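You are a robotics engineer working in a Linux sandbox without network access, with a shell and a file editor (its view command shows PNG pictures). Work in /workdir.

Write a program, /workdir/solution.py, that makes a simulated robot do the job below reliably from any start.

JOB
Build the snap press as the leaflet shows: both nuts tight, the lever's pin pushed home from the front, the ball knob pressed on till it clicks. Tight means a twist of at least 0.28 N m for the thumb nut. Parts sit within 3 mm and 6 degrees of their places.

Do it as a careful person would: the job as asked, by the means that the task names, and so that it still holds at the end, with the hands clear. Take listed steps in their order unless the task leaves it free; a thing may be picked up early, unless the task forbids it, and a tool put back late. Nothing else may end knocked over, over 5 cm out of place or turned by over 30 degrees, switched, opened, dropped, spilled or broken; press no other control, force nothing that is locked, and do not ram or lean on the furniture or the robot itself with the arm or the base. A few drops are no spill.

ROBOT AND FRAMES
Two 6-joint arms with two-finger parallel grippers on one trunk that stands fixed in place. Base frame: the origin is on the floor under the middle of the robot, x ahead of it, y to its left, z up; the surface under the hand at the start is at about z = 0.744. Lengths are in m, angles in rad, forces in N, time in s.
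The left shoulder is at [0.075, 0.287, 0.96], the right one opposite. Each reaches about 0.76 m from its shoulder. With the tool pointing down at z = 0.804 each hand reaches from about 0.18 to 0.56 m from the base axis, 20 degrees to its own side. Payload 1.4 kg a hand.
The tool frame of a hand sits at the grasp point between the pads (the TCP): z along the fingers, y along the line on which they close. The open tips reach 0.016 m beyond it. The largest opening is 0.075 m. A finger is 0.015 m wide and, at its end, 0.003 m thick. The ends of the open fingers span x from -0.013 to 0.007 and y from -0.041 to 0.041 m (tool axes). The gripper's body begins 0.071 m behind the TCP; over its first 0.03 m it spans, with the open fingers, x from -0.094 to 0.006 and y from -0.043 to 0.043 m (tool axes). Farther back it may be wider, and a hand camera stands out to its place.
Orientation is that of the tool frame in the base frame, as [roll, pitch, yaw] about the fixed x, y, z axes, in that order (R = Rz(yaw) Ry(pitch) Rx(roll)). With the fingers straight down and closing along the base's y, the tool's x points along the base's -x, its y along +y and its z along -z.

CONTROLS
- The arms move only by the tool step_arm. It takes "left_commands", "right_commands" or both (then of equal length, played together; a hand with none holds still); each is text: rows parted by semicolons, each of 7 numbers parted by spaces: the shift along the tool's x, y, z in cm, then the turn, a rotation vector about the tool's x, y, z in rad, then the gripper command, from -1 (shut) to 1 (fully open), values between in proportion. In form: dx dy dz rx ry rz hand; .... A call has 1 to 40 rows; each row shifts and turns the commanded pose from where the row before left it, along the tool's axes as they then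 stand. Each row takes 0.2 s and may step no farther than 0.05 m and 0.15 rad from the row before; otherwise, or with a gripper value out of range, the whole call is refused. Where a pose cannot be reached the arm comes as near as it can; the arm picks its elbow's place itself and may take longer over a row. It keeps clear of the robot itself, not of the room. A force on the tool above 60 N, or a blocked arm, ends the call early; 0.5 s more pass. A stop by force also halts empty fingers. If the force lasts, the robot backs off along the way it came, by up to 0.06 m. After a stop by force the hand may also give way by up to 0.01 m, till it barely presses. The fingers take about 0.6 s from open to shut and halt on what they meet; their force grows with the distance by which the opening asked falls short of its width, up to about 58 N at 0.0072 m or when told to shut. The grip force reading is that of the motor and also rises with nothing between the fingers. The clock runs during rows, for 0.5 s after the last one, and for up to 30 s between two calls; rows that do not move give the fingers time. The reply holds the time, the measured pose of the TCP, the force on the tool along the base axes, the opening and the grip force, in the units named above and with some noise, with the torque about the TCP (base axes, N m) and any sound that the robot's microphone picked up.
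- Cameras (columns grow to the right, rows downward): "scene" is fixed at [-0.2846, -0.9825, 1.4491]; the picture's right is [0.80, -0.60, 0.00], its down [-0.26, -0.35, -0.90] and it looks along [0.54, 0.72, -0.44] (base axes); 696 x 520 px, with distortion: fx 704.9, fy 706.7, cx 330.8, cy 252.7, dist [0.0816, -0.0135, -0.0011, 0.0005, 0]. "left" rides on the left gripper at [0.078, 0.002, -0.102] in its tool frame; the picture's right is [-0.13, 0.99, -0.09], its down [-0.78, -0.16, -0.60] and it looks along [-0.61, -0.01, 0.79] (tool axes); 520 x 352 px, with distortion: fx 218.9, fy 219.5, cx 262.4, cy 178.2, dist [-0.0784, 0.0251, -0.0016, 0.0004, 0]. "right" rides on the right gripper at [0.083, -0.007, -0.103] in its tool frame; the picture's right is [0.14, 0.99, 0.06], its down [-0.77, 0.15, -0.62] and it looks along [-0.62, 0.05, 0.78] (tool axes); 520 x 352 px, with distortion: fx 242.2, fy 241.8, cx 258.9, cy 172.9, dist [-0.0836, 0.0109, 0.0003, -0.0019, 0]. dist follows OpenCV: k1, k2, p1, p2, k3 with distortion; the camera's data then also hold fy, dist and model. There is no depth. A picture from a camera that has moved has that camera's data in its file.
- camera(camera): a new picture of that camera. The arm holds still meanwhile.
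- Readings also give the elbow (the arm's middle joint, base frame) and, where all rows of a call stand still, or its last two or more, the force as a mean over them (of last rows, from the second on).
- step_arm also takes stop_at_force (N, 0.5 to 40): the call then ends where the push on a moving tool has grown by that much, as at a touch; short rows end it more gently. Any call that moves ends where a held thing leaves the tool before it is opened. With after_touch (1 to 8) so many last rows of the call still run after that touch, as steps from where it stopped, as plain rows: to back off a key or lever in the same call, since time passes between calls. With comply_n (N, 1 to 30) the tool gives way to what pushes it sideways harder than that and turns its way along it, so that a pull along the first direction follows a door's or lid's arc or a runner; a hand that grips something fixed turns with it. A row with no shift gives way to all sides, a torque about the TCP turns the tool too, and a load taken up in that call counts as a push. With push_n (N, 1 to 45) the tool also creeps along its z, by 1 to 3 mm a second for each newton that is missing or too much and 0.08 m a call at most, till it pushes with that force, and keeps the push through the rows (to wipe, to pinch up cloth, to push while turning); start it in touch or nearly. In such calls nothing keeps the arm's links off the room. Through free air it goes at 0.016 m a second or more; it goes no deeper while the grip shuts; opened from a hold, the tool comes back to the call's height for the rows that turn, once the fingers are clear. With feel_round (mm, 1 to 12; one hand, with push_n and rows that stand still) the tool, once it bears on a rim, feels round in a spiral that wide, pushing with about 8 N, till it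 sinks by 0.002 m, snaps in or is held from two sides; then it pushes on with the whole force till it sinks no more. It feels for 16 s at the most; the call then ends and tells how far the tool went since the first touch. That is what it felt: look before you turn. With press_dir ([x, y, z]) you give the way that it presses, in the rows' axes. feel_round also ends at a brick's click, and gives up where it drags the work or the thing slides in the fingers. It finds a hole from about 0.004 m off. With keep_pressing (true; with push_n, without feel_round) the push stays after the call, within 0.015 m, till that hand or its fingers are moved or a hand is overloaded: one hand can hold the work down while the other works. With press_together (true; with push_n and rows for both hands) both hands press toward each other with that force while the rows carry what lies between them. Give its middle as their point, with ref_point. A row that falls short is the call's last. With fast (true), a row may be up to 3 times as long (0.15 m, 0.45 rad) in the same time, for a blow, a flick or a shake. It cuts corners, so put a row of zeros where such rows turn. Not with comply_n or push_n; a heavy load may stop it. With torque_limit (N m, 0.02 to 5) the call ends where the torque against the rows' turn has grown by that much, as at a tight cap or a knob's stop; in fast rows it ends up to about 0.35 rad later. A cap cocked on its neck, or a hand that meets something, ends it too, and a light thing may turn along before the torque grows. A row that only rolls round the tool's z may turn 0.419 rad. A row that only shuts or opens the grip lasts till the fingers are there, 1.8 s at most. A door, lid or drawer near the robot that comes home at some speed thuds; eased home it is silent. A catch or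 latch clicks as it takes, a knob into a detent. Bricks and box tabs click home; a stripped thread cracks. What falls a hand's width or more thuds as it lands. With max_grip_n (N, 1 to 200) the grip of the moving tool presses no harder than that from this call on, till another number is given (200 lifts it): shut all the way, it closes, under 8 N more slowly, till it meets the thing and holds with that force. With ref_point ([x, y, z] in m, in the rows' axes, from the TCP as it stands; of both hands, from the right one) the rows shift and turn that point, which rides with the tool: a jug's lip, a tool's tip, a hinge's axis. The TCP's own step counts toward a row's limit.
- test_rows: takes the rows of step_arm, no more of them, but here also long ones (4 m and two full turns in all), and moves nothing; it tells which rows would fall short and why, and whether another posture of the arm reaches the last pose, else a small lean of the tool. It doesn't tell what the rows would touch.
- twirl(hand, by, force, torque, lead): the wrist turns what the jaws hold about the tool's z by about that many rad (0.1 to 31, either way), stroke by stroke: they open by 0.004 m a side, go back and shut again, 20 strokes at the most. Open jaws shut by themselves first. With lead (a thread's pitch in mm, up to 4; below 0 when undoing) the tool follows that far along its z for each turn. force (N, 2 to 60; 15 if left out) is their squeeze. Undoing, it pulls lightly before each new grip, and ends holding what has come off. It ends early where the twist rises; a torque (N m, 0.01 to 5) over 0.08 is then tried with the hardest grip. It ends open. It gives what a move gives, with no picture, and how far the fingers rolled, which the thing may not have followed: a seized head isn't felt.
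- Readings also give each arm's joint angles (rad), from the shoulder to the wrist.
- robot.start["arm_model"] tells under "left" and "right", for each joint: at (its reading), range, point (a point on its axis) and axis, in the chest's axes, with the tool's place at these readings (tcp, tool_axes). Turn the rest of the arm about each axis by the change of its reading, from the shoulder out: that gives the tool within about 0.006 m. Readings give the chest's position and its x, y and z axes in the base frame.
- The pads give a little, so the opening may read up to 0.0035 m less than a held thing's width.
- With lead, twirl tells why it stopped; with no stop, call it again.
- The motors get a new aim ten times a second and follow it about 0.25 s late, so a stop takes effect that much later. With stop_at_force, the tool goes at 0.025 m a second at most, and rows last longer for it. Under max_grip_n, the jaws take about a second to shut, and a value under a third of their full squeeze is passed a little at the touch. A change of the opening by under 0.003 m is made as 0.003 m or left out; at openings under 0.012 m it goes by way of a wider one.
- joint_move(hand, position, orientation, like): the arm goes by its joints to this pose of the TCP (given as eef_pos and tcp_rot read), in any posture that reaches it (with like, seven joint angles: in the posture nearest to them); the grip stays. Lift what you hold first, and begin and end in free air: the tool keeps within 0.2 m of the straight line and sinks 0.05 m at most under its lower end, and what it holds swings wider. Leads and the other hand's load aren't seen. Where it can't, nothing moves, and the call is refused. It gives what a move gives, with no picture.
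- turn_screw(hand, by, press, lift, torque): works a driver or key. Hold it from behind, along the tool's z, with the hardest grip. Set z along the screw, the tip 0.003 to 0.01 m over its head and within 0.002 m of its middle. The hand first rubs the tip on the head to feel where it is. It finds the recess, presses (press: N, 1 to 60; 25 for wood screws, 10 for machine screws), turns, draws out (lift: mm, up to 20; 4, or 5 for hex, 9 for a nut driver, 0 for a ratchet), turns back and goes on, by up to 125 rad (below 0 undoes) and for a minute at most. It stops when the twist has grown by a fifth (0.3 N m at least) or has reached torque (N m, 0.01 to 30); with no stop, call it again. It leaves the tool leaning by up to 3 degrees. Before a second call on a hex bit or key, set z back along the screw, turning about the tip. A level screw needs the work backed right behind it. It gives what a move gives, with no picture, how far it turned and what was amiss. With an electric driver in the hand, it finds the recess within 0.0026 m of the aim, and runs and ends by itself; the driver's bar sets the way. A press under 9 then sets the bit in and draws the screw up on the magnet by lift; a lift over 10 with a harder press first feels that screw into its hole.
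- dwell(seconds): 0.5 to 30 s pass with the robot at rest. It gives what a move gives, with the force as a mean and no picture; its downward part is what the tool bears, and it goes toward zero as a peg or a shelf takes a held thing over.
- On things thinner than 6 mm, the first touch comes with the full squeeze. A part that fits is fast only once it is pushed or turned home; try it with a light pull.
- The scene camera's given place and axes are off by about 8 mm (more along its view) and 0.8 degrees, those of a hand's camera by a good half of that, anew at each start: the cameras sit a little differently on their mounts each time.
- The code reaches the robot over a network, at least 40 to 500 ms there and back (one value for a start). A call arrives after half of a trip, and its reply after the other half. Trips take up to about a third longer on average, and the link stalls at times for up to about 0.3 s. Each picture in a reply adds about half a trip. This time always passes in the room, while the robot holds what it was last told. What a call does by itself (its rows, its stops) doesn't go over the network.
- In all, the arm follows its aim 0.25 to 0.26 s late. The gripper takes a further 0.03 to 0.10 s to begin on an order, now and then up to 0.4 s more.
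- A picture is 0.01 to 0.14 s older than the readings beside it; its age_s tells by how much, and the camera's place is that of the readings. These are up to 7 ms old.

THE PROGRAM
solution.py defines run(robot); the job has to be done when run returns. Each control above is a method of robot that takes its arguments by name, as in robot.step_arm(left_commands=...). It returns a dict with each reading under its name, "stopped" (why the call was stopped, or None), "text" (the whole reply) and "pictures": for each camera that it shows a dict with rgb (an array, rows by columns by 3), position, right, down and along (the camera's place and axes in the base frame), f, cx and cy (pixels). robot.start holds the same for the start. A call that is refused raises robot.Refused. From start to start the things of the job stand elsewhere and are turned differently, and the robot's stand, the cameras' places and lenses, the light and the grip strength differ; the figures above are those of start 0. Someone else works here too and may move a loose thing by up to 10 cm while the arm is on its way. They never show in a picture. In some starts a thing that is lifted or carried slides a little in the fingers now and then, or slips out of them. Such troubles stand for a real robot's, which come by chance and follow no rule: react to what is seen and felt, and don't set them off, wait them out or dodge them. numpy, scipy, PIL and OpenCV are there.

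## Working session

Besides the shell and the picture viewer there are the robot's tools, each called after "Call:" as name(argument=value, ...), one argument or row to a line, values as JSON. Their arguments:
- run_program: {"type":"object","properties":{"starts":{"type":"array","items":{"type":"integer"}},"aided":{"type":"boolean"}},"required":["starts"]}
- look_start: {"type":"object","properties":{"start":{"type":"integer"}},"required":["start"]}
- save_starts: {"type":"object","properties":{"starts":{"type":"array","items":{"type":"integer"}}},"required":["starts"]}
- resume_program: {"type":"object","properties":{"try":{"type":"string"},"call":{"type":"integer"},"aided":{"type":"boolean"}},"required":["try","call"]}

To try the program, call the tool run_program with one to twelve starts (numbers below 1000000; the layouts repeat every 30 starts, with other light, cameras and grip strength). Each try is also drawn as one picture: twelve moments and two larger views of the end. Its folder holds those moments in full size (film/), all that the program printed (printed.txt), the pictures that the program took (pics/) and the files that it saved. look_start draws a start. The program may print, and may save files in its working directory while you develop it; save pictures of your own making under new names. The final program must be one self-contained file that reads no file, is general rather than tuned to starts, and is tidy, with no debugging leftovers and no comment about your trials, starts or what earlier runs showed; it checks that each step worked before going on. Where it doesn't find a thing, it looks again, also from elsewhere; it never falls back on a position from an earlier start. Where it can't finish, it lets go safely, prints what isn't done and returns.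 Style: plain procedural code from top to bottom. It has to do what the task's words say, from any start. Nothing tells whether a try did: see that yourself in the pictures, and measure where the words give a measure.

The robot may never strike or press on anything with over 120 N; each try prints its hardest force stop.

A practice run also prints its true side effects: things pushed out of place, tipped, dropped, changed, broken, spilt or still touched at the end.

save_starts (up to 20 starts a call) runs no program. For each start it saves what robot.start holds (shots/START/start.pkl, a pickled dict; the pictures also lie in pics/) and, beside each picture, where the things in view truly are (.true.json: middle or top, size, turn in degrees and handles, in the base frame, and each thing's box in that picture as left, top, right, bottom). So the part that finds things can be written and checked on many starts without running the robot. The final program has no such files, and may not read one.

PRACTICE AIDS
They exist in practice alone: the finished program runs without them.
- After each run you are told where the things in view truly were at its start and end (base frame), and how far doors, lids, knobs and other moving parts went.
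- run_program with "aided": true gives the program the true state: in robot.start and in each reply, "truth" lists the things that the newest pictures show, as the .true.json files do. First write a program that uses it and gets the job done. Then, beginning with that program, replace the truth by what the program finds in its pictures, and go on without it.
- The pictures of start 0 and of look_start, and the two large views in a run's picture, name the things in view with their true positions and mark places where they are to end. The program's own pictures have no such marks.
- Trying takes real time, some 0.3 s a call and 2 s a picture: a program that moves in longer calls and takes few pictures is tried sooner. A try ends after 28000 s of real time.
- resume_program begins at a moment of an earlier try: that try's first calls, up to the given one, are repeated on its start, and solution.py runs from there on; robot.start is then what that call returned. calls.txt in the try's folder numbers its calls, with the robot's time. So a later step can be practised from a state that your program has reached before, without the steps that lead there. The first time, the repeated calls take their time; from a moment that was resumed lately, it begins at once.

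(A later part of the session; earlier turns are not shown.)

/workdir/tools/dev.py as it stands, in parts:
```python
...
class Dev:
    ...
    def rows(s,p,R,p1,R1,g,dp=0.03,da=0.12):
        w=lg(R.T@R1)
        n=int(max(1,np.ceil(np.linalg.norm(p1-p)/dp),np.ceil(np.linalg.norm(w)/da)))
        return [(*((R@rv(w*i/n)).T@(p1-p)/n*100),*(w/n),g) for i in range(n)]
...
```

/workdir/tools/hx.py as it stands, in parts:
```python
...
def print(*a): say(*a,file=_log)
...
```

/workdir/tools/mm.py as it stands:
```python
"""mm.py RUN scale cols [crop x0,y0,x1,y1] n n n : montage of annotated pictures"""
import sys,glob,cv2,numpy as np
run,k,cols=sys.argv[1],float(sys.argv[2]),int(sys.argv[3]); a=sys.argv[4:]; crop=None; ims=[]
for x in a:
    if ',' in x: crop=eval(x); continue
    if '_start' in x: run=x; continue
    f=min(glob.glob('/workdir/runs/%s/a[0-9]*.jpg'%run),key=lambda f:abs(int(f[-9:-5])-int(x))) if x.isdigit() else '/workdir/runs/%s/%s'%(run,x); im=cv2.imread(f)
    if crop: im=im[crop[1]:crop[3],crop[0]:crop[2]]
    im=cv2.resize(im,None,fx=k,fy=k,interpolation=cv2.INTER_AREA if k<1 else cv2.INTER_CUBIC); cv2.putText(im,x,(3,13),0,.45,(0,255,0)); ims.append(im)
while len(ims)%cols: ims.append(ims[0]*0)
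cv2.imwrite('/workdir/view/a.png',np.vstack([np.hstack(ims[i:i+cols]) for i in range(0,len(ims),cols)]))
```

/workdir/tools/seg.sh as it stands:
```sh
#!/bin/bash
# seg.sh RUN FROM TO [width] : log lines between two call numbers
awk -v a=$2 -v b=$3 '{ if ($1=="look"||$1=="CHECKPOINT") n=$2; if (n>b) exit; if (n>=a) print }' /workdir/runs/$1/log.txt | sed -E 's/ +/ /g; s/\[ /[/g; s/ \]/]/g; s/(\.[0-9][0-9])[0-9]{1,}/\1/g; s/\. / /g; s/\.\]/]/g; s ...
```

View /workdir/view/a.png

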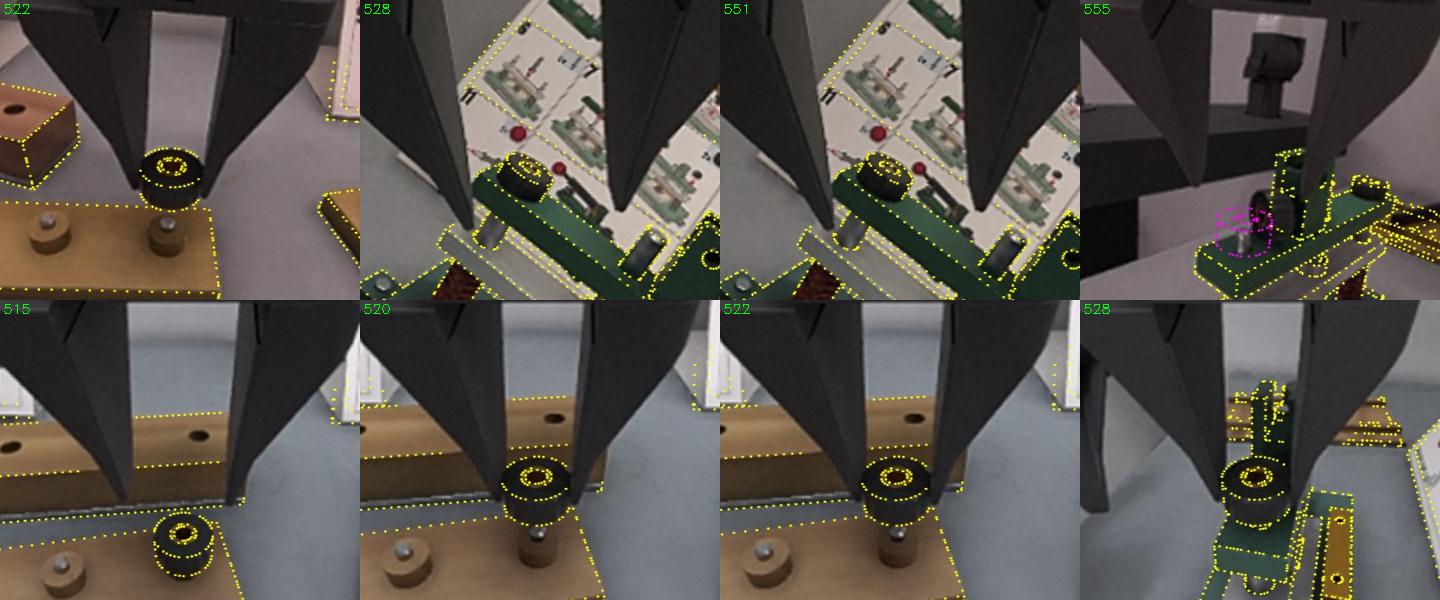

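```bash
cd /workdir/tools; cat > nuts.py <<'E'
import glob,re,sys,numpy as np
def nums(s): return np.array([float(x) for x in s.split()])
for d in sorted(sum((glob.glob('/workdir/runs/%s*'%a) for a in sys.argv[1:]),[])):
    cur=None; rows=[]; out=[]
    for l in open(d+'/log.txt'):
        if l.startswith('CHECKPOINT'):
            cur='nut' in l and l.split()[4]; rows=[]
            if cur: out.append('N%s:'%cur)
        if not cur: continue
        m=re.findall(r'\[(.*?)\]',l)
        if l.startswith('       [') and len(m)==5:
            r=[nums(x) for x in m]; rows.append(r)
            if r[1][2]>1.5 and len(rows)>4:
                dr=[x for x in rows[:-4] if x[1][2]==-2.5][-9:]; lo=rows[-2]
                out.append('%.0f>%.1f(%d,r%.1f)+%.1f/%.0f'%(max(x[2][2] for x in dr),lo[2][2],len(dr),np.hypot(*lo[2][:2]),r[2][2]-lo[2][2],r[4][2])); rows=[]
        if l.startswith('entered'): out.append('OK')
    print(d[14:].replace('_start',''),' '.join(out)[:420])
E
python nuts.py 038 040
```

```text
03830 N1: 16>12.9(9,r4.0)+11.2/-0 13>12.9(9,r1.7)+9.9/-1 12>11.8(9,r2.0)+4.7/-2 OK N2: 12>10.5(7,r2.3)+-0.3/-4 OK
03832 N1: 9>8.6(9,r0.0)+-0.5/-7 OK N2: 12>8.5(9,r0.4)+0.2/-7 OK
03835 N1: 12>8.7(9,r0.8)+-0.8/-4 OK N2: 12>7.9(9,r0.4)+0.1/1 OK
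03836 N1: 13>11.6(9,r2.5)+3.3/-1 OK
03837 
03840 N1: 14>13.9(9,r2.9)+7.9/-0 14>14.6(9,r4.0)+12.7/-1 14>13.6(9,r2.4)+11.8/-1 14>14.5(9,r4.3)+10.1/-2 14>14.5(9,r7.4)+11.6/-1 14>13.9(9,r3.5)+10.8/-1 15>14.3(8,r5.5)+12.4/-2 11>10.3(9,r0.6)+0.0/-2 OK N2: 12>9.9(9,r2.0)+0.5/-5 OK
03842 N1: 12>9.5(9,r0.2)+0.7/-7 OK N2: 13>10.3(9,r1.1)+-0.2/-4 OK
03847 N1: 13>12.6(5,r3.3)+7.8/-0 12>9.7(9,r0.7)+1.4/-5 OK N2: 11>8.4(9,r1.1)+0.4/-1 OK
03851 N1: 9>9.8(9,r1.5)+-0.1/-0 OK N2: 12>9.8(9,r0.4)+-0.1/-3 OK
03853 
03855 N1: 12>12.5(9,r3.2)+3.1/-1 OK 13>9.0(9,r0.6)+0.3/-5 OK N2: 12>8.5(9,r0.3)+0.4/-4 OK
03859 N1: 11>7.5(9,r2.0)+0.5/-7 OK N2: 10>5.9(9,r0.8)+0.5/-5 OK
04030 N1: 12>11.5(9,r1.6)+-1.1/-7 OK N2: 13>12.8(9,r2.0)+1.8/-0 OK
04035 N1: 13>8.8(9,r0.7)+-0.8/-2 OK N2: 11>8.7(9,r0.7)+-0.5/-5 OK
04037 N1: 13>11.3(9,r0.6)+-1.5/-5 OK N2: 13>5.6(6,r15.6)+7.4/0 7>0.8(2,r3.1)+4.8/-1
04039 N1: 12>8.4(9,r1.0)+0.0/-5 OK N2: 12>8.2(9,r0.9)+-0.2/-3 OK
04040 
04043 N1: 12>8.4(9,r1.6)+0.2/-7 OK N2: 12>9.9(9,r0.8)+0.2/-5 OK
04044 N1: 12>8.1(9,r0.4)+0.8/-7 OK N2: 12>9.7(9,r1.1)+-0.4/-7 OK
04045 N1: 11>7.6(9,r1.1)+-0.4/-5 OK N2: 13>9.0(9,r0.6)+-0.5/-6 OK
04046 N1: 13>8.8(9,r0.4)+0.0/-1 OK N2: 13>8.8(9,r0.2)+0.4/-7 OK
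04049 
04050 N1: 11>7.3(9,r0.1)+0.7/-5 OK N2: 12>8.6(7,r2.2)+0.1/-4 OK
04053 N1: 12>9.5(9,r1.3)+1.0/-5 OK N2: 6>-1.8(2,r7.4)+10.3/1 1>-1.5(1,r6.4)+11.6/0 12>7.9(9,r3.0)+0.3/-4 5>-3.0(2,r6.7)+9.8/1 4>-3.0(1,r9.1)+10.4/0 2>-2.6(2,r8.9)+10.3/-1 3>-3.9(2,r9.7)+10.4/-0 2>-3.3(3,r9.2)+12.5/-0 0>-5.5(1,r9.9)+10.9/0 8>-4.3(6,r9.9)+10.4/0 2>-4.1(2,r10.5)+10.8/0 -0>4.9(2,r4.5)+6.5/0 12>8.6(9,r1.4)+0.0/-4 OK
```

```bash
cd /workdir/tools; ./seg.sh 040_start53 570 600 100 | sed 's/  */ /g' | head -40; python mm.py 040_start37 0.9 4 400,230,760,530 530 540 556 570 040_start53 573 578 590 604
```

```text
 look 571 r nu52
carry nut 2 0.1
 look 574 r ba51 he41 di58 fe67 sp68 gu60 nu44
 look 575 l ba55 he73 di75 lo67! fe78 sp60 gu63 ra56 nu81 nu52
 [0 0 18.7] None [0.7 0.6 18.3] [-0.3 0.2 0.1] [1.2 0.6 0.2]
 [0.7 0.6 18.7] [0 0 0] [1.7 -0.7 18.2] [4.1 2.4 -0.1] [-0.6 -0.1 -0.3]
 [1.5 -2.6 16.7] None [3.1 -2.4 17] [4.4 2.4 -0.2] [0.7 0.7 0]
 look 579 r ba54 he43 di68 lo23 fe70 sp75 gu60 nu35
slid? nut 2 0.39
slid? nut 2 0.39
 look 580 l ba59 he72 di71 lo70 fe79 sp58 gu65 ra62! nu81 nu50
 [1.5 -2.6 14.7] None [2.4 -3.2 13.1] [4 2.4 -0.4] [1.7 0.2 -0.7]
 [1.5 -2.6 9.7] [0 0 -2.5] [-0.7 -5 4.5] [3.8 2.8 -0.1] [0.6 0.9 0.4]
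 [-0.7 -5 18.7] [0 0 0] [1.3 -3.1 20.4] [-3.5 -2.8 0.2] [0.5 0.5 -0.4]
 [-1.5 2.6 16.7] None [-1 4.1 20.6] [-3.6 -2.7 0.2] [-1.1 0 -0.4]
 look 585 r ba50 he39 di57 fe69 sp59 gu58 nu35
slid? nut 2 0.45
 look 586 l ba61 he74 lo60 fe79 sp58 gu65 ra63 nu81 nu55!
 [-1.5 2.6 14.7] None [-0.6 3.7 16.4] [-3.8 -2.8 0] [-1.8 -1.5 -0.4]
 [-1.5 2.6 14.7] None [0.6 4.8 16.2] [-3.8 -2.8 -0.1] [-1.9 -1.4 -0.8]
 [-1.5 2.6 14.7] None [-1.3 3.5 15] [-4.1 -2.5 -0] [3.7 0.4 -0.1]
 [-1.5 2.6 14.7] None [-2.7 2.4 13.4] [-4.3 -2.2 -0] [1.5 0.6 0]
 [-1.5 2.6 14.7] None [0.7 4.2 16.5] [-3.9 -2.9 -0] [1.1 -0.2 -0.8]
 [-1.5 2.6 14.7] None [-3.2 1.6 11.8] [-4.5 -2.1 -0] [0 -1.2 -0.5]
 [-1.5 2.6 9.7] [0 0 -2.5] [-4.5 0.6 6.5] [-4.8 -1.8 -0] [0.9 -0.3 -0.1]
 [0 0 8.7] [0 0 -2.5] [0.3 -2.6 1.8] [-1 0.2 0.2] [-1.9 -1.1 -1.9]
 [0 0 8.7] [0 0 -2.5] [-2.7 -4.7 -1.9] [-1.4 1 -15.1] [3.6 1.1 0.2]
 [0 0 8.7] [0 0 -2.5] [-5.3 -5.1 -1.8] [-1.8 1 -29.7] [1 0.4 0]
 [-5.3 -5.1 2.2] [0 0 2] [-3.2 -2.2 8.5] [0.8 -0.7 -30] [2 0.1 1]
 [-3.2 -2.2 18.7] [0 0 0] [-1.2 0 20.7] [-4.5 -0.6 -0.4] [-1.8 -0.9 -1.1]
 [0 3 16.7] None [2.1 5.3 18.2] [-4.6 -0.6 0.1] [2.5 1.1 0.2]
 look 600 r ba56 he38 di68 fe68 sp65 gu53 nu47 nu46
```

View /workdir/view/a.png

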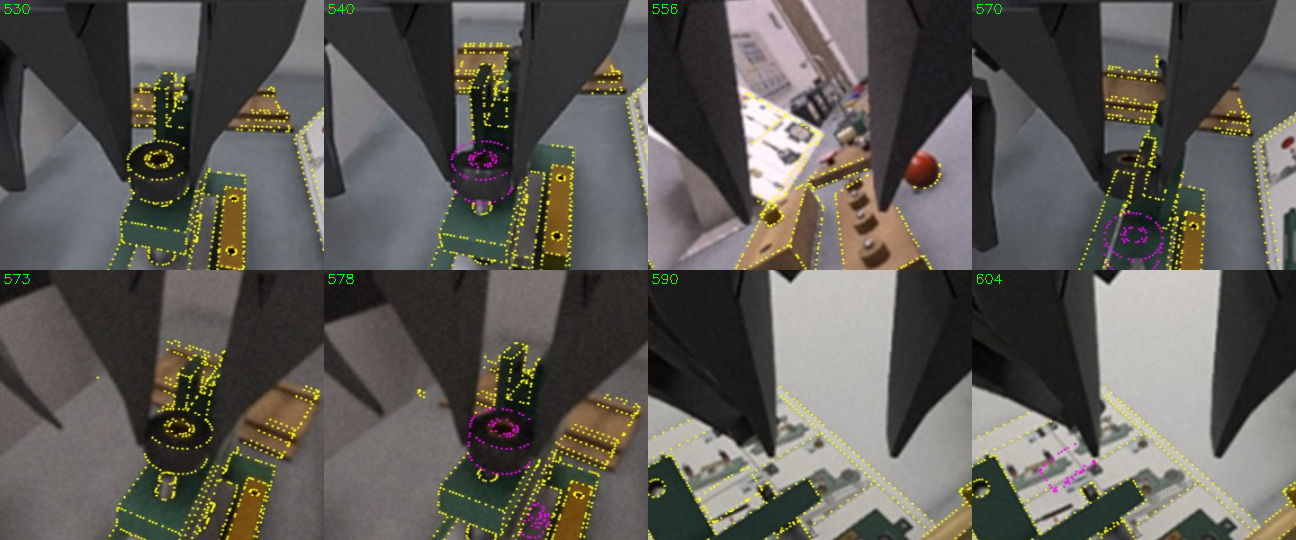

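```bash
cd /workdir/tools; cat > drags.py <<'E'
import glob,re,sys,numpy as np,collections
def nums(s): return np.array([float(x) for x in s.split()])
Z=collections.defaultdict(list); N=collections.defaultdict(list)
for d in sorted(sum((glob.glob('/workdir/runs/%s*'%a) for a in sys.argv[1:]),[])):
    cur=None; seq=[]
    for l in open(d+'/log.txt'):
        w=l.split()
        if l.startswith('carry'): cur=w[1]
        if l.startswith('entered lever'): cur='pin'
        m=re.findall(r'\[(.*?)\]',l)
        if l.startswith('       [') and len(m)==5 and nums(m[1])[2]==-2.5 and (not seq and np.abs(nums(m[0])[:2]).max()>1.5 or seq and nums(m[1])[:2].any()):
            seq.append([nums(x) for x in m])
        elif seq:
            N[cur].append(len(seq))
            if len(seq)>2: Z[cur].append(seq[1][2][2]-seq[1][0][2]-1)
            seq=[]
for k in N: print(k,'steps',np.bincount(N[k]).tolist(),'z-mouth',np.percentile(Z[k],(10,25,50,75,90)).round(1) if Z[k] else '')
E
python drags.py 037 038 040
```

```text
die steps [0, 4, 2, 9, 2, 6, 3, 2, 1, 2] z-mouth [-1.  -0.3  0.3  0.8  1.3]
lower steps [0, 16, 4, 5, 1, 0, 0, 0, 0, 3] z-mouth [-0.6 -0.2  0.   0.8  1.4]
fence steps [0, 2, 4, 9, 6, 2, 0, 1, 2, 3] z-mouth [-1.2 -0.8 -0.2  0.   0.5]
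spring steps [0, 23, 6, 2, 5, 4, 5, 3, 2, 2] z-mouth [-1.8 -0.4  0.6  1.9  2.3]
guide steps [0, 1, 1, 8, 7, 4, 0, 1, 0, 5] z-mouth [-0.2  0.1  0.6  1.   1.8]
ram steps [0, 22, 3, 3, 1] z-mouth [-3.  -2.3 -1.1 -0.1  0.1]
head steps [0, 10, 5, 28, 18, 4, 3, 3, 0, 3] z-mouth [-2.3 -0.5  0.6  1.5  2.3]
nut steps [0, 44, 1, 1, 1, 6, 5, 4, 4, 54] z-mouth [0.1 0.7 1.3 1.9 2.5]
pin steps [0, 3, 4, 8, 3, 4, 2, 1, 1, 19] z-mouth [-2.2 -1.5 -0.3  0.3  0.4]
knob steps [0, 7, 1, 5, 2, 4, 8, 6, 3, 1] z-mouth [-2.1 -0.4  0.1  0.6  1.1]
lever steps [0, 1, 2, 3, 1, 0, 1] z-mouth [-2.5 -1.1 -0.6 -0.2  4.4]
```

```bash
cd /workdir/tools; ./seg.sh 040_start30 705 885 120 | sed 's/  */ /g' | grep -v "stroke\|look" | head -50; python - <<'E'
import glob,re,numpy as np
for d in sorted(glob.glob('/workdir/runs/038*')+glob.glob('/workdir/runs/040*')):
    o=[];cur=None
    for l in open(d+'/log.txt'):
        w=l.split()
        if l.startswith('tighten'): cur=[w[3][0]+w[4]+'h'+w[6]]; o.append(cur)
        if w and w[0]=='stroke': cur.append((float(w[1]),float(w[3]),float(w[6])))
    print(d[14:].replace('_start',''),' '.join('%s:n%d,sq%.0f,end%.1f/%.2f'%(c[0],len(c)-1,np.median([x[2] for x in c[1:8]]),c[-1][0],c[-1][1]) for c in o[:3] if len(c)>1))
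E
python mm.py 040_start30 0.36 4 711 713 715 759 761 763 767 771
```

```text
confirm nut 2 [0.2] [0 0 7.1 0 0 0]
confirm nut 2 [0.21 0.23] [0 0 6.6 0 0 0]
find_near nut 2 [0.08 0.12 0.1 0.26 0.18 0.04] [0.40 -0.01 0.91] [-0.06 -0.45 0.88]
confirm nut 2 [0.43] [18.1 43.9 65.6 -25.7 -20.5 93.8]
confirm nut 2 [0.25 0.32 0.33] [0 0 -1 0 0 0]
tighten nut 2 right 11 38 0
confirm nut 2 [0.19] [0 0 6.6 0 0 0]
confirm nut 2 [0.14 0.28] [0 0 3.8 0 0 0]
find_near nut 2 [0 0 0 0.17 0 0.05] [0.38 -0.04 0.77] [-0.04 0.82 -0.56]
confirm nut 2 [0.44] [-4.6 9.1 -73.2 95.7 -87.6 -44.8]
confirm nut 2 [0.56] [-2.2 12.8 -75.7 94.1 -87.9 -48.1]
confirm nut 2 [0.24 0.22] [0 0 -1 0 0 0]
find_near nut 2 [0 0 0 0.08 0 0.04] [0.41 -0.08 0.75] [-0.05 0.92 -0.37]
confirm nut 2 [0.31] [23.7 -26.6 -97 111.9 8.5 1]
confirm nut 2 [0.23 0.23 0.31] [0 0 -1 0 0 0]
find_near nut 2 [0.29 0 0.28 0.25 0.28 0.04] [0.21 -0.03 0.76] [-0.00 1 -0.02]
confirm nut 2 [0.27] [-182 22.1 -87 88.5 -27.1 -26.5]
confirm nut 2 [0.32 0.22 0.25 0.39] [0 0 -1 0 0 0]
pick nut 2 left 0.1 skew 0
Trying again: the nut 2 is not where it was
confirm nut 2 [0.2 0.3] [0 0 -1 0 0 0]
find_near nut 2 [0 0 0.22 0 0 0.04] [0.30 -0.19 0.75] [0.39 -0.59 0.70]
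confirm nut 2 [0.45] [-93.2 -134.8 -98.1 19.6 -54.2 140.6]
confirm nut 2 [0.12] [-93.2 -134.8 -98.1 19.6 -54.2 140.6]
confirm nut 2 [0.21 0.28 0.34] [0 0 -1 0 0 0]
tighten nut 2 right 11 38 0
confirm nut 2 [0.22] [0 0 3.3 0 0 0]
confirm nut 2 [0.21 0.28] [0 0 -1 0 0 0]
find_near nut 2 [0 0 0 0 0 0.05] [0.32 -0.21 0.76] [0 0 1]
confirm nut 2 [0.22 0.32 0.46] [0.1 0 -0.8 0 0.6 0]
tighten nut 2 right 11 38 0
 [852] stopped in row 3 (right hand): the held thing left the tool; the commanded pose is now the measured one stopped i
 [857] stopped in row 2 (right hand): the held thing left the tool; the commanded pose is now the measured one stopped i
confirm nut 2 [0.16] [0 0 6.2 0 0 0]
confirm nut 2 [0.22 0.27] [0 0 -1 0 0 0]
find_near nut 2 [0 0 0.17 0.11 0.11 0.02] [0.38 -0.04 0.76] [0.00 0.88 0.46]
confirm nut 2 [0.55] [-6.6 14.6 -88.6 51.1 48.3 74.3]
confirm nut 2 [0.42] [-5.5 14.4 -88.5 45.7 44.8 76.6]
confirm nut 2 [0.24 0.22 0.42 0.34] [-0.2 0 -3.6 0.6 -0.5 0]
tighten nut 2 right 11 38 0
03830 l32h9.6:n14,sq21,end0.4/0.68 r10h9.7:n42,sq22,end0.9/0.64
03832 l21h7.8:n16,sq16,end1.0/0.70 r14h7.8:n24,sq19,end0.7/0.77
03835 l31h7.1:n12,sq20,end0.4/0.67 r14h7.4:n24,sq20,end1.1/0.85
03836 l32h1.7:n4,sq0,end-1.5/0.02
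03837 
03840 l17h10.0:n28,sq19,end1.7/0.65 r8h10.0:n145,sq19,end-3.4/0.57
03842 l32h8.7:n13,sq21,end-0.2/0.68 r13h9.8:n30,sq26,end1.4/0.69
03847 l31h9.6:n12,sq19,end1.2/0.68 r10h9.0:n39,sq19,end0.8/0.67
03851 l32h8.7:n13,sq21,end0.0/0.61 r15h9.4:n29,sq21,end0.5/0.70
03853 
03855 l19h9.1:n24,sq0,end-1.6/0.04 l21h8.2:n55,sq15,end0.2/0.62 r10h8.9:n35,sq16,end1.7/0.73
03859 l34h7.9:n23,sq19,end-0.8/0.57 l8h6.0:n85,sq19,end-2.6/0.59
04030 l32h9.1:n13,sq21,end0.7/0.66 r11h5.7:n30,sq0,end-1.7/0.00 r11h0:n7,sq0,end-1.7/0.03
04035 l31h7.2:n10,sq20,end0.5/0.59 r14h7.0:n23,sq20,end0.8/0.62
04037 l31h10.1:n13,sq15,end1.9/0.66
04039 l31h7.0:n10,sq11,end0.1/0.63 r14h7.4:n23,sq16,end0.6/0.65
04040 
04043 l32h8.2:n13,sq19,end0.2/0.61 r15h8.7:n53,sq18,end-0.5/0.70
04044 l33h8.0:n12,sq21,end0.7/0.59 l13h8.4:n26,sq17,end1.2/0.75
04045 l32h6.5:n14,sq17,end-0.8/0.73
04046 l31h8.6:n11,sq19,end1.0/0.63 r10h8.7:n33,sq20,end1.6/0.77
04049 
04050 l33h7.4:n11,sq17,end0.2/0.78 l13h8.1:n24,sq16,end1.4/0.58
04053 l20h8.9:n19,sq14,end1.2/0.75 r10h8.7:n34,sq12,end1.2/0.62
```

View /workdir/view/a.png

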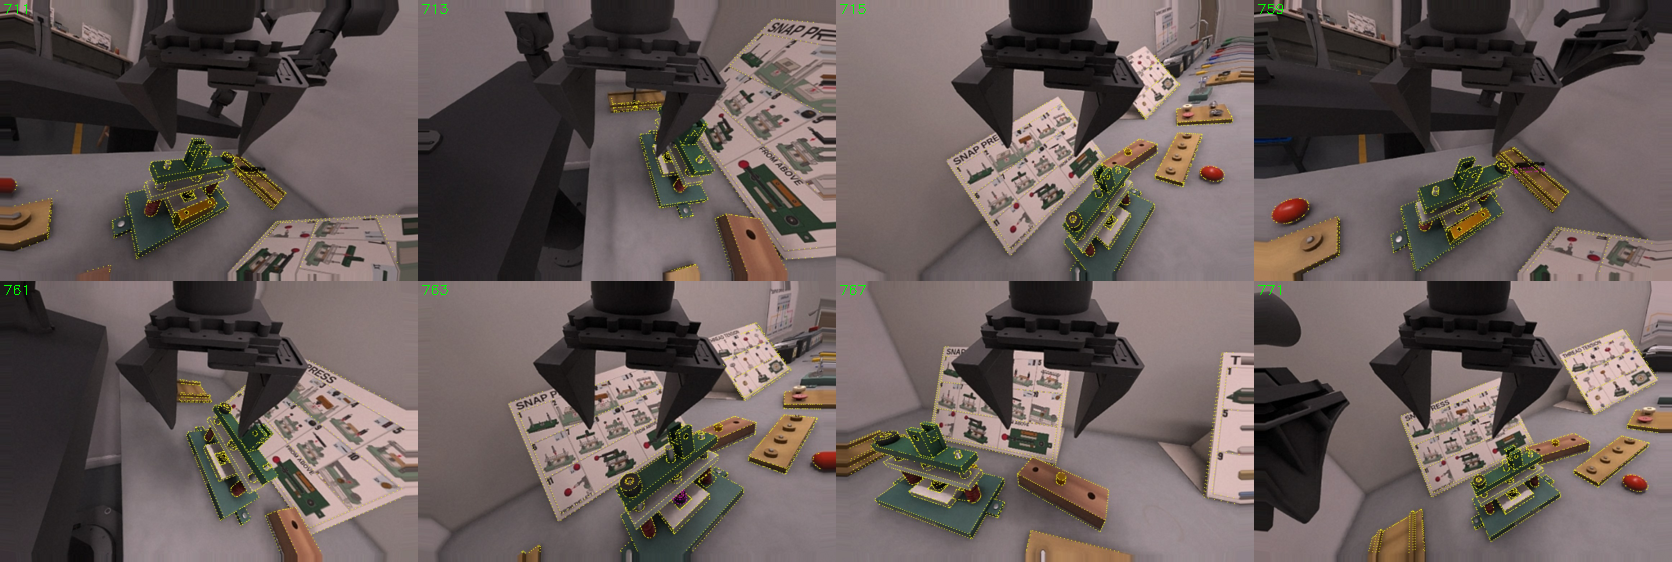

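```bash
cd /workdir/tools; ./seg.sh 040_start40 150 240 130 | sed 's/  */ /g' | grep -v "stroke\|look" | head -30; echo; ./seg.sh 040_start49 18 58 130 | sed 's/  */ /g' | grep -v "look" | head -22;  python mm.py 040_start40 0.36 4 178 195 200 215 040_start49 10 23 25 27
```

```text
grip fence right w 14.9 14.4 s 0.92 [-1.7 -0.7 -0.2]
carry fence 2.1
 [156] stopped in row 8 (right hand): the held thing left the tool; the commanded pose is now the measured one stopped in row 8 (r
Trying again: the fence slipped out
find_near fence [0.36 0.36 0.31 0.31 0.31] [0.42 0.01 0.74] [-0.99 -0.00 0.04]
confirm fence [0.68 0.71] [-131.3 7.8 -9.6 -83.6 55.8 86.5]
confirm fence [0.59] [-131.8 7.5 -9.2 -84.4 56.2 86.6]
find_near fence [0.36 0.36 0.32 0.32 0.32] [0.42 0.01 0.74] [-1 -0.00 -0.00]
confirm fence [0.6 0.55] [-131.4 6.7 -9 -85.4 57.4 85.8]
confirm fence [0.7] [-131.2 7.4 -8.9 -85.6 57.2 85.8]
pick fence left 19.1 skew 0
grip fence left w 25.1 0.0 s 0.93 [-5 3.5 -15.3]
Trying again: the fingers missed the fence
find_near fence [0.44 0.44 0.39 0.39 0.38] [0.43 -0.01 0.74] [-1 0 -0.00]
confirm fence [0.77 0.75] [-118.7 -16.4 -9.1 -93.2 50.3 91.9]
confirm fence [0.73] [-119.6 -16.2 -8.8 -92.5 50.2 92.4]
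find_near fence [0.37 0.42 0.34 0.38 0.37] [0.43 -0.01 0.74] [-0.99 -0.00 0.05]
confirm fence [0.76 0.64] [-119.4 -15.9 -9.2 -90.8 49.5 93.9]
confirm fence [0.64] [-119.4 -16.2 -8.8 -91.7 49.8 93.4]
pick fence left 19.3 skew 0
grip fence left w 25.1 24.5 s 0.92 [-1.2 2 -0.3]
carry fence inf
aside fence 100.1
meeting fence left 16.6 13.7 12.5 0.22
grip fence right w 14.9 14.4 s 0.92 [-0.4 0.2 0.1]
carry fence inf
aside fence 13.2
meeting fence right 20.1 18.0 15.8 0.47
grip fence left w 14.9 14.4 s 0.92 [0.2 0 0.1]

confirm head [0.63 0.56 0.64 0.6 0.58] [133.8 353.7 -82.6 0 1.2 16.8]
confirm guide bar [0.74 0.78] [-109.1 220.6 -43.8 -0.3 0.2 -11.5]
confirm lever [0.59 0.59 0.59] [-167.3 43.5 -33.7 -4.2 -1.7 157.9]
confirm die table [] [137.5 57.7 -15 0.8 12.8 -174.2]
confirm fence [0.73 0.74 0.73] [140.4 -293.7 -14.9 -1.3 -1 -69.1]
confirm knob [0.79 0.84 0.8] [20.1 11.2 458.6 61 -82.1 78.2]
CHECKPOINT 20 0 die table t=25
find_near die table [0 0 0.13 0.25 0.23] [0.34 -0.01 0.81] [-0.35 0.37 0.85]
confirm die table [0.48] [-35.3 -56.7 56.6 35.1 -14.6 -131.7]
confirm die table [0.07] [-35.2 -56.4 56 34.3 -15.1 -131.5]
find_near die table [0.07 0 0 0.14 0.15] [0.47 -0.09 0.75] [-0.53 0.22 0.81]
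confirm die table [0.67] [97.2 -134.4 3.1 9.7 34.5 30.6]
confirm die table [0.08] [97.2 -134.4 3 9.8 34.6 30.6]
find_near die table [0.08 0.09 0.08 0.08 0] [0.51 -0.10 0.74] [0.03 0.00 0.99]
confirm die table [0.61 0.69] [132.9 -142.7 -9.3 0 -3.3 -0.2]
confirm die table [0.7] [132.3 -144.4 -8.8 -0.3 -1.1 -0]
find_near die table [0.08 0.08 0.07 0.07 0.08] [0.51 -0.14 0.74] [-0.11 -0.00 0.99]
confirm die table [0.72 0.75] [133.7 -182 -16.2 11.2 1.9 -179.4]
find_near die table [0.11 0.1 0.09 0.09 0.09] [0.51 -0.06 0.73] [0.06 0.02 0.99]
confirm die table [0.82 0.67 0.75] [134.2 -107.6 -14.2 1.3 -9.1 0.3]
find_near die table [0.1 0.1 0.1 0.1 0.1] [0.51 -0.14 0.74] [-0.20 0.28 0.93]
confirm die table [0.65 0.56] [135.3 -181.2 -10 32.5 -4.8 -176.5]
```

View /workdir/view/a.png

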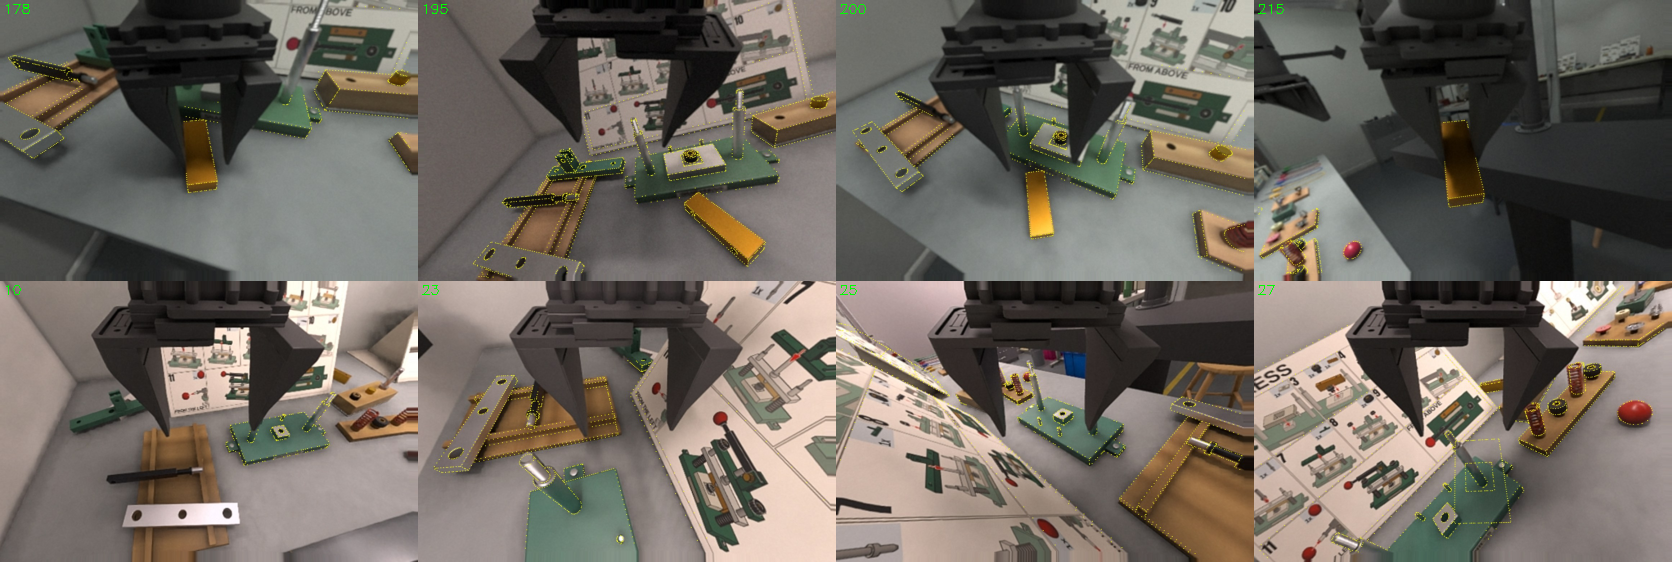

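```bash
cd /workdir/tools; ./seg.sh 040_start44 660 712 150 | sed 's/  */ /g' | grep -v "stroke" | grep -v "look 6[7]\|look 69"| head -34; echo; ./seg.sh 040_start46 745 775 100 | sed 's/  */ /g' | head -40;  python mm.py 040_start44 0.36 4 666 684 686 707 040_start49 8 12 14 75
```

```text
 look 666 l he58
confirm nut 2 [0.49] [0 -0.1 1.2 0.1 0 0]
DONE nut 2 [0 -0.1 1.2 0.1 0 0]
CHECKPOINT 666 10 pin t=1139
pick pin right 1.2 skew 0
 [667] left hand out of reach, approached as far as the arm can: row 16 (row 16: joint 4 at its end (1 is at the shoulder); short by 0.00 m and 0.03 r
Trying again: the left arm was stopped
pick pin right 1.2 skew 0
 look 669 r ba78 he62 sp75 pe63 ra75! nu52 nu56 pi80 gu72 di71 fe69 kn78
grip pin right w 16.9 16.0 s 0.96 [0 -0.5 -0.9]
carry pin 0.6
pick lever left 0.3 skew 0
 look 681 l le59
 look 683 l le49
 look 686 l le22
Trying again: the lever is not where it was
 look 689 l 
find_near lever [0.14 0.21 0.16 0.15 0.19] [0.39 0.46 0.76] [-0.99 0.00 -0.05]
confirm lever [0.73 0.56] [-17.1 410.4 -123.3 -130.3 1.6 123.4]
confirm lever [0.58] [-17.3 410.5 -123 -129.4 1.1 124]
carry pin 0.6
find_near lever [0.12 0.16 0.14 0.18 0.14] [0.39 0.46 0.76] [-0.98 0.03 -0.14]
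confirm lever [0.63 0.64] [-17.1 410.2 -123.8 -133.9 0.7 118.6]
 look 700 l 
confirm lever [0.54] [-17.5 410.3 -123.7 -132.1 1.2 121.1]
pick lever left 18.1 skew 0
 look 702 l le65
 look 704 l le60
 look 707 l le20
Trying again: the lever is not where it was
 look 710 l 
 look 712 l 
find_near lever [0.24 0.23 0.19 0.21 0.23] [0.40 0.46 0.76] [-0.01 -0.01 1]
confirm lever [0.55 0.56] [-2.6 409 -119.6 -0.3 -1 175.1]

 look 746 l he55 di84! fe85 nu57 le58
 look 747 r ba58 he74 di53 lo64 fe79 sp69 sp61 gu66 ra52 nu61 nu73 le69!
 place [-1 1.5 0.8 -1 0.3 -0.5]
 [0 -0.3 -0.9] [0 0 0] [-1.2 0.4 0.7] [-0.5 0.3 0.2] [0.4 1.6 -1.2]
 look 749 l he57 fe84 nu58 le62
 look 750 r ba61 he75 di73 lo64 fe80 sp68 sp63 gu68 ra56 nu70 nu76 le69
 place [-1 -0.6 0.9 -0.6 0.3 0.2]
 [0 0 -1.2] [0 0 0] [-1.1 -0.8 0.4] [-0.6 0.4 0.2] [-0.4 1.7 -1.7]
 look 752 l he60 fe83 nu58 le54
 look 753 r ba60 he74 di76 lo64 fe79 sp70 sp63 gu65 ra57 nu69 nu73 le71
 place [-1 -0.6 0.6 -0.5 0.4 0.1]
 [0 0.3 -1.5] [0 0 0] [-1.1 -0.7 0.6] [-0.6 0.4 0.1] [-2 1.2 -1.1]
 look 755 l he59 fe85 nu60 le55
 look 756 r ba60 he74 di75 lo65 fe79 sp69 sp65 gu66 ra56 nu72 nu78 le70
 place [-1 -0.5 0.7 -0.6 0.4 0.1]
 [0 0.5 -1.7] [0 0 0] [-0.7 -0.6 0.6] [-0.6 0.1 0.1] [0.1 0.4 0.9]
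 look 758 l he55 fe84 nu62 le53
 look 759 r ba61 he75 di75 lo65 fe78 sp67 sp61 gu66 ra54 nu66 nu76 le70
 place [-0.7 -0.5 0.7 -0.6 0.1 0.1]
 [0 0.7 -2] [0 0 0] [-0.7 -0.7 0.7] [-0.6 0.1 0] [-0.4 1 -0.7]
 look 761 l he57 fe84 nu60 le57
 look 762 r ba59 he75 di76 lo65 fe77 sp70 sp66 gu67 ra54 nu72 nu78 le67
 place [-0.7 -0.5 0.7 -0.6 0.2 0]
 [0 1 -2.3] [0 0 0] [-1.2 -1.2 0.9] [-0.8 0 -0.3] [-0.9 0.3 -0.7]
 look 764 l he54 fe82 nu58 le58
 look 765 r ba60 he75 di75 lo65 fe78 sp69 sp64 gu66 ra55 nu70 nu76 le68
 place [-1.1 -1 0.9 -0.8 0 -0.3]
 look 767 r ba60 he75 di73 lo64 fe78 sp70 sp66 gu67 ra58 nu70 nu78 pi74
 look 768 l he55 fe82 nu54 pi44
 [0 0 34.2] None [-2.1 -5.6 37.3] [0.5 0.5 -0.2] [-0.5 -1.3 -0.5]
 [-1 -1 34.2] [0 0 0] [-2.2 -4.8 37.1] [0.4 0.5 -0.6] [-0.2 -0.3 0.1]
 [-1 -1 34.2] [-0.29 0.27 -1.5] [2.2 -0.7 33] [-0.5 0.1 -2.4] [-1.1 -0.7 0.9]
 [2.2 -0.7 34.2] [0 0 0] [3.6 -2 36.3] [-2.2 4.4 -1] [-0.6 -1.6 -0.9]
 [-2.6 -1.5 32.2] None [-1.4 -0.4 34.3] [-2.1 4.4 -0.8] [-0.3 -0.3 0.6]
 look 774 r ba64 he76 di76 lo68 fe76 sp70 sp74 gu75 ra63 nu56 nu53 pi44
 look 775 l he56 fe83 nu57 pi50
 [-2.6 -1.5 30.2] None [-2.7 -4.3 31.4] [-2.5 4.4 -0.4] [-0.5 -0.3 -0.6]
 [-2.6 -1.5 30.2] None [-2.6 -3.9 31.1] [-2.5 4.3 -0.5] [-0.5 -0.9 -0.9]
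 [-2.6 -1.5 30.2] None [-2.6 -3.9 31.1] [-2.5 4.3 -0.5] [0.6 -1.1 -0.2]
 [-2.6 -1.5 30.2] None [-3 -4.3 31] [-2.5 4.3 -0.3] [0.5 -0.9 0.1]
```

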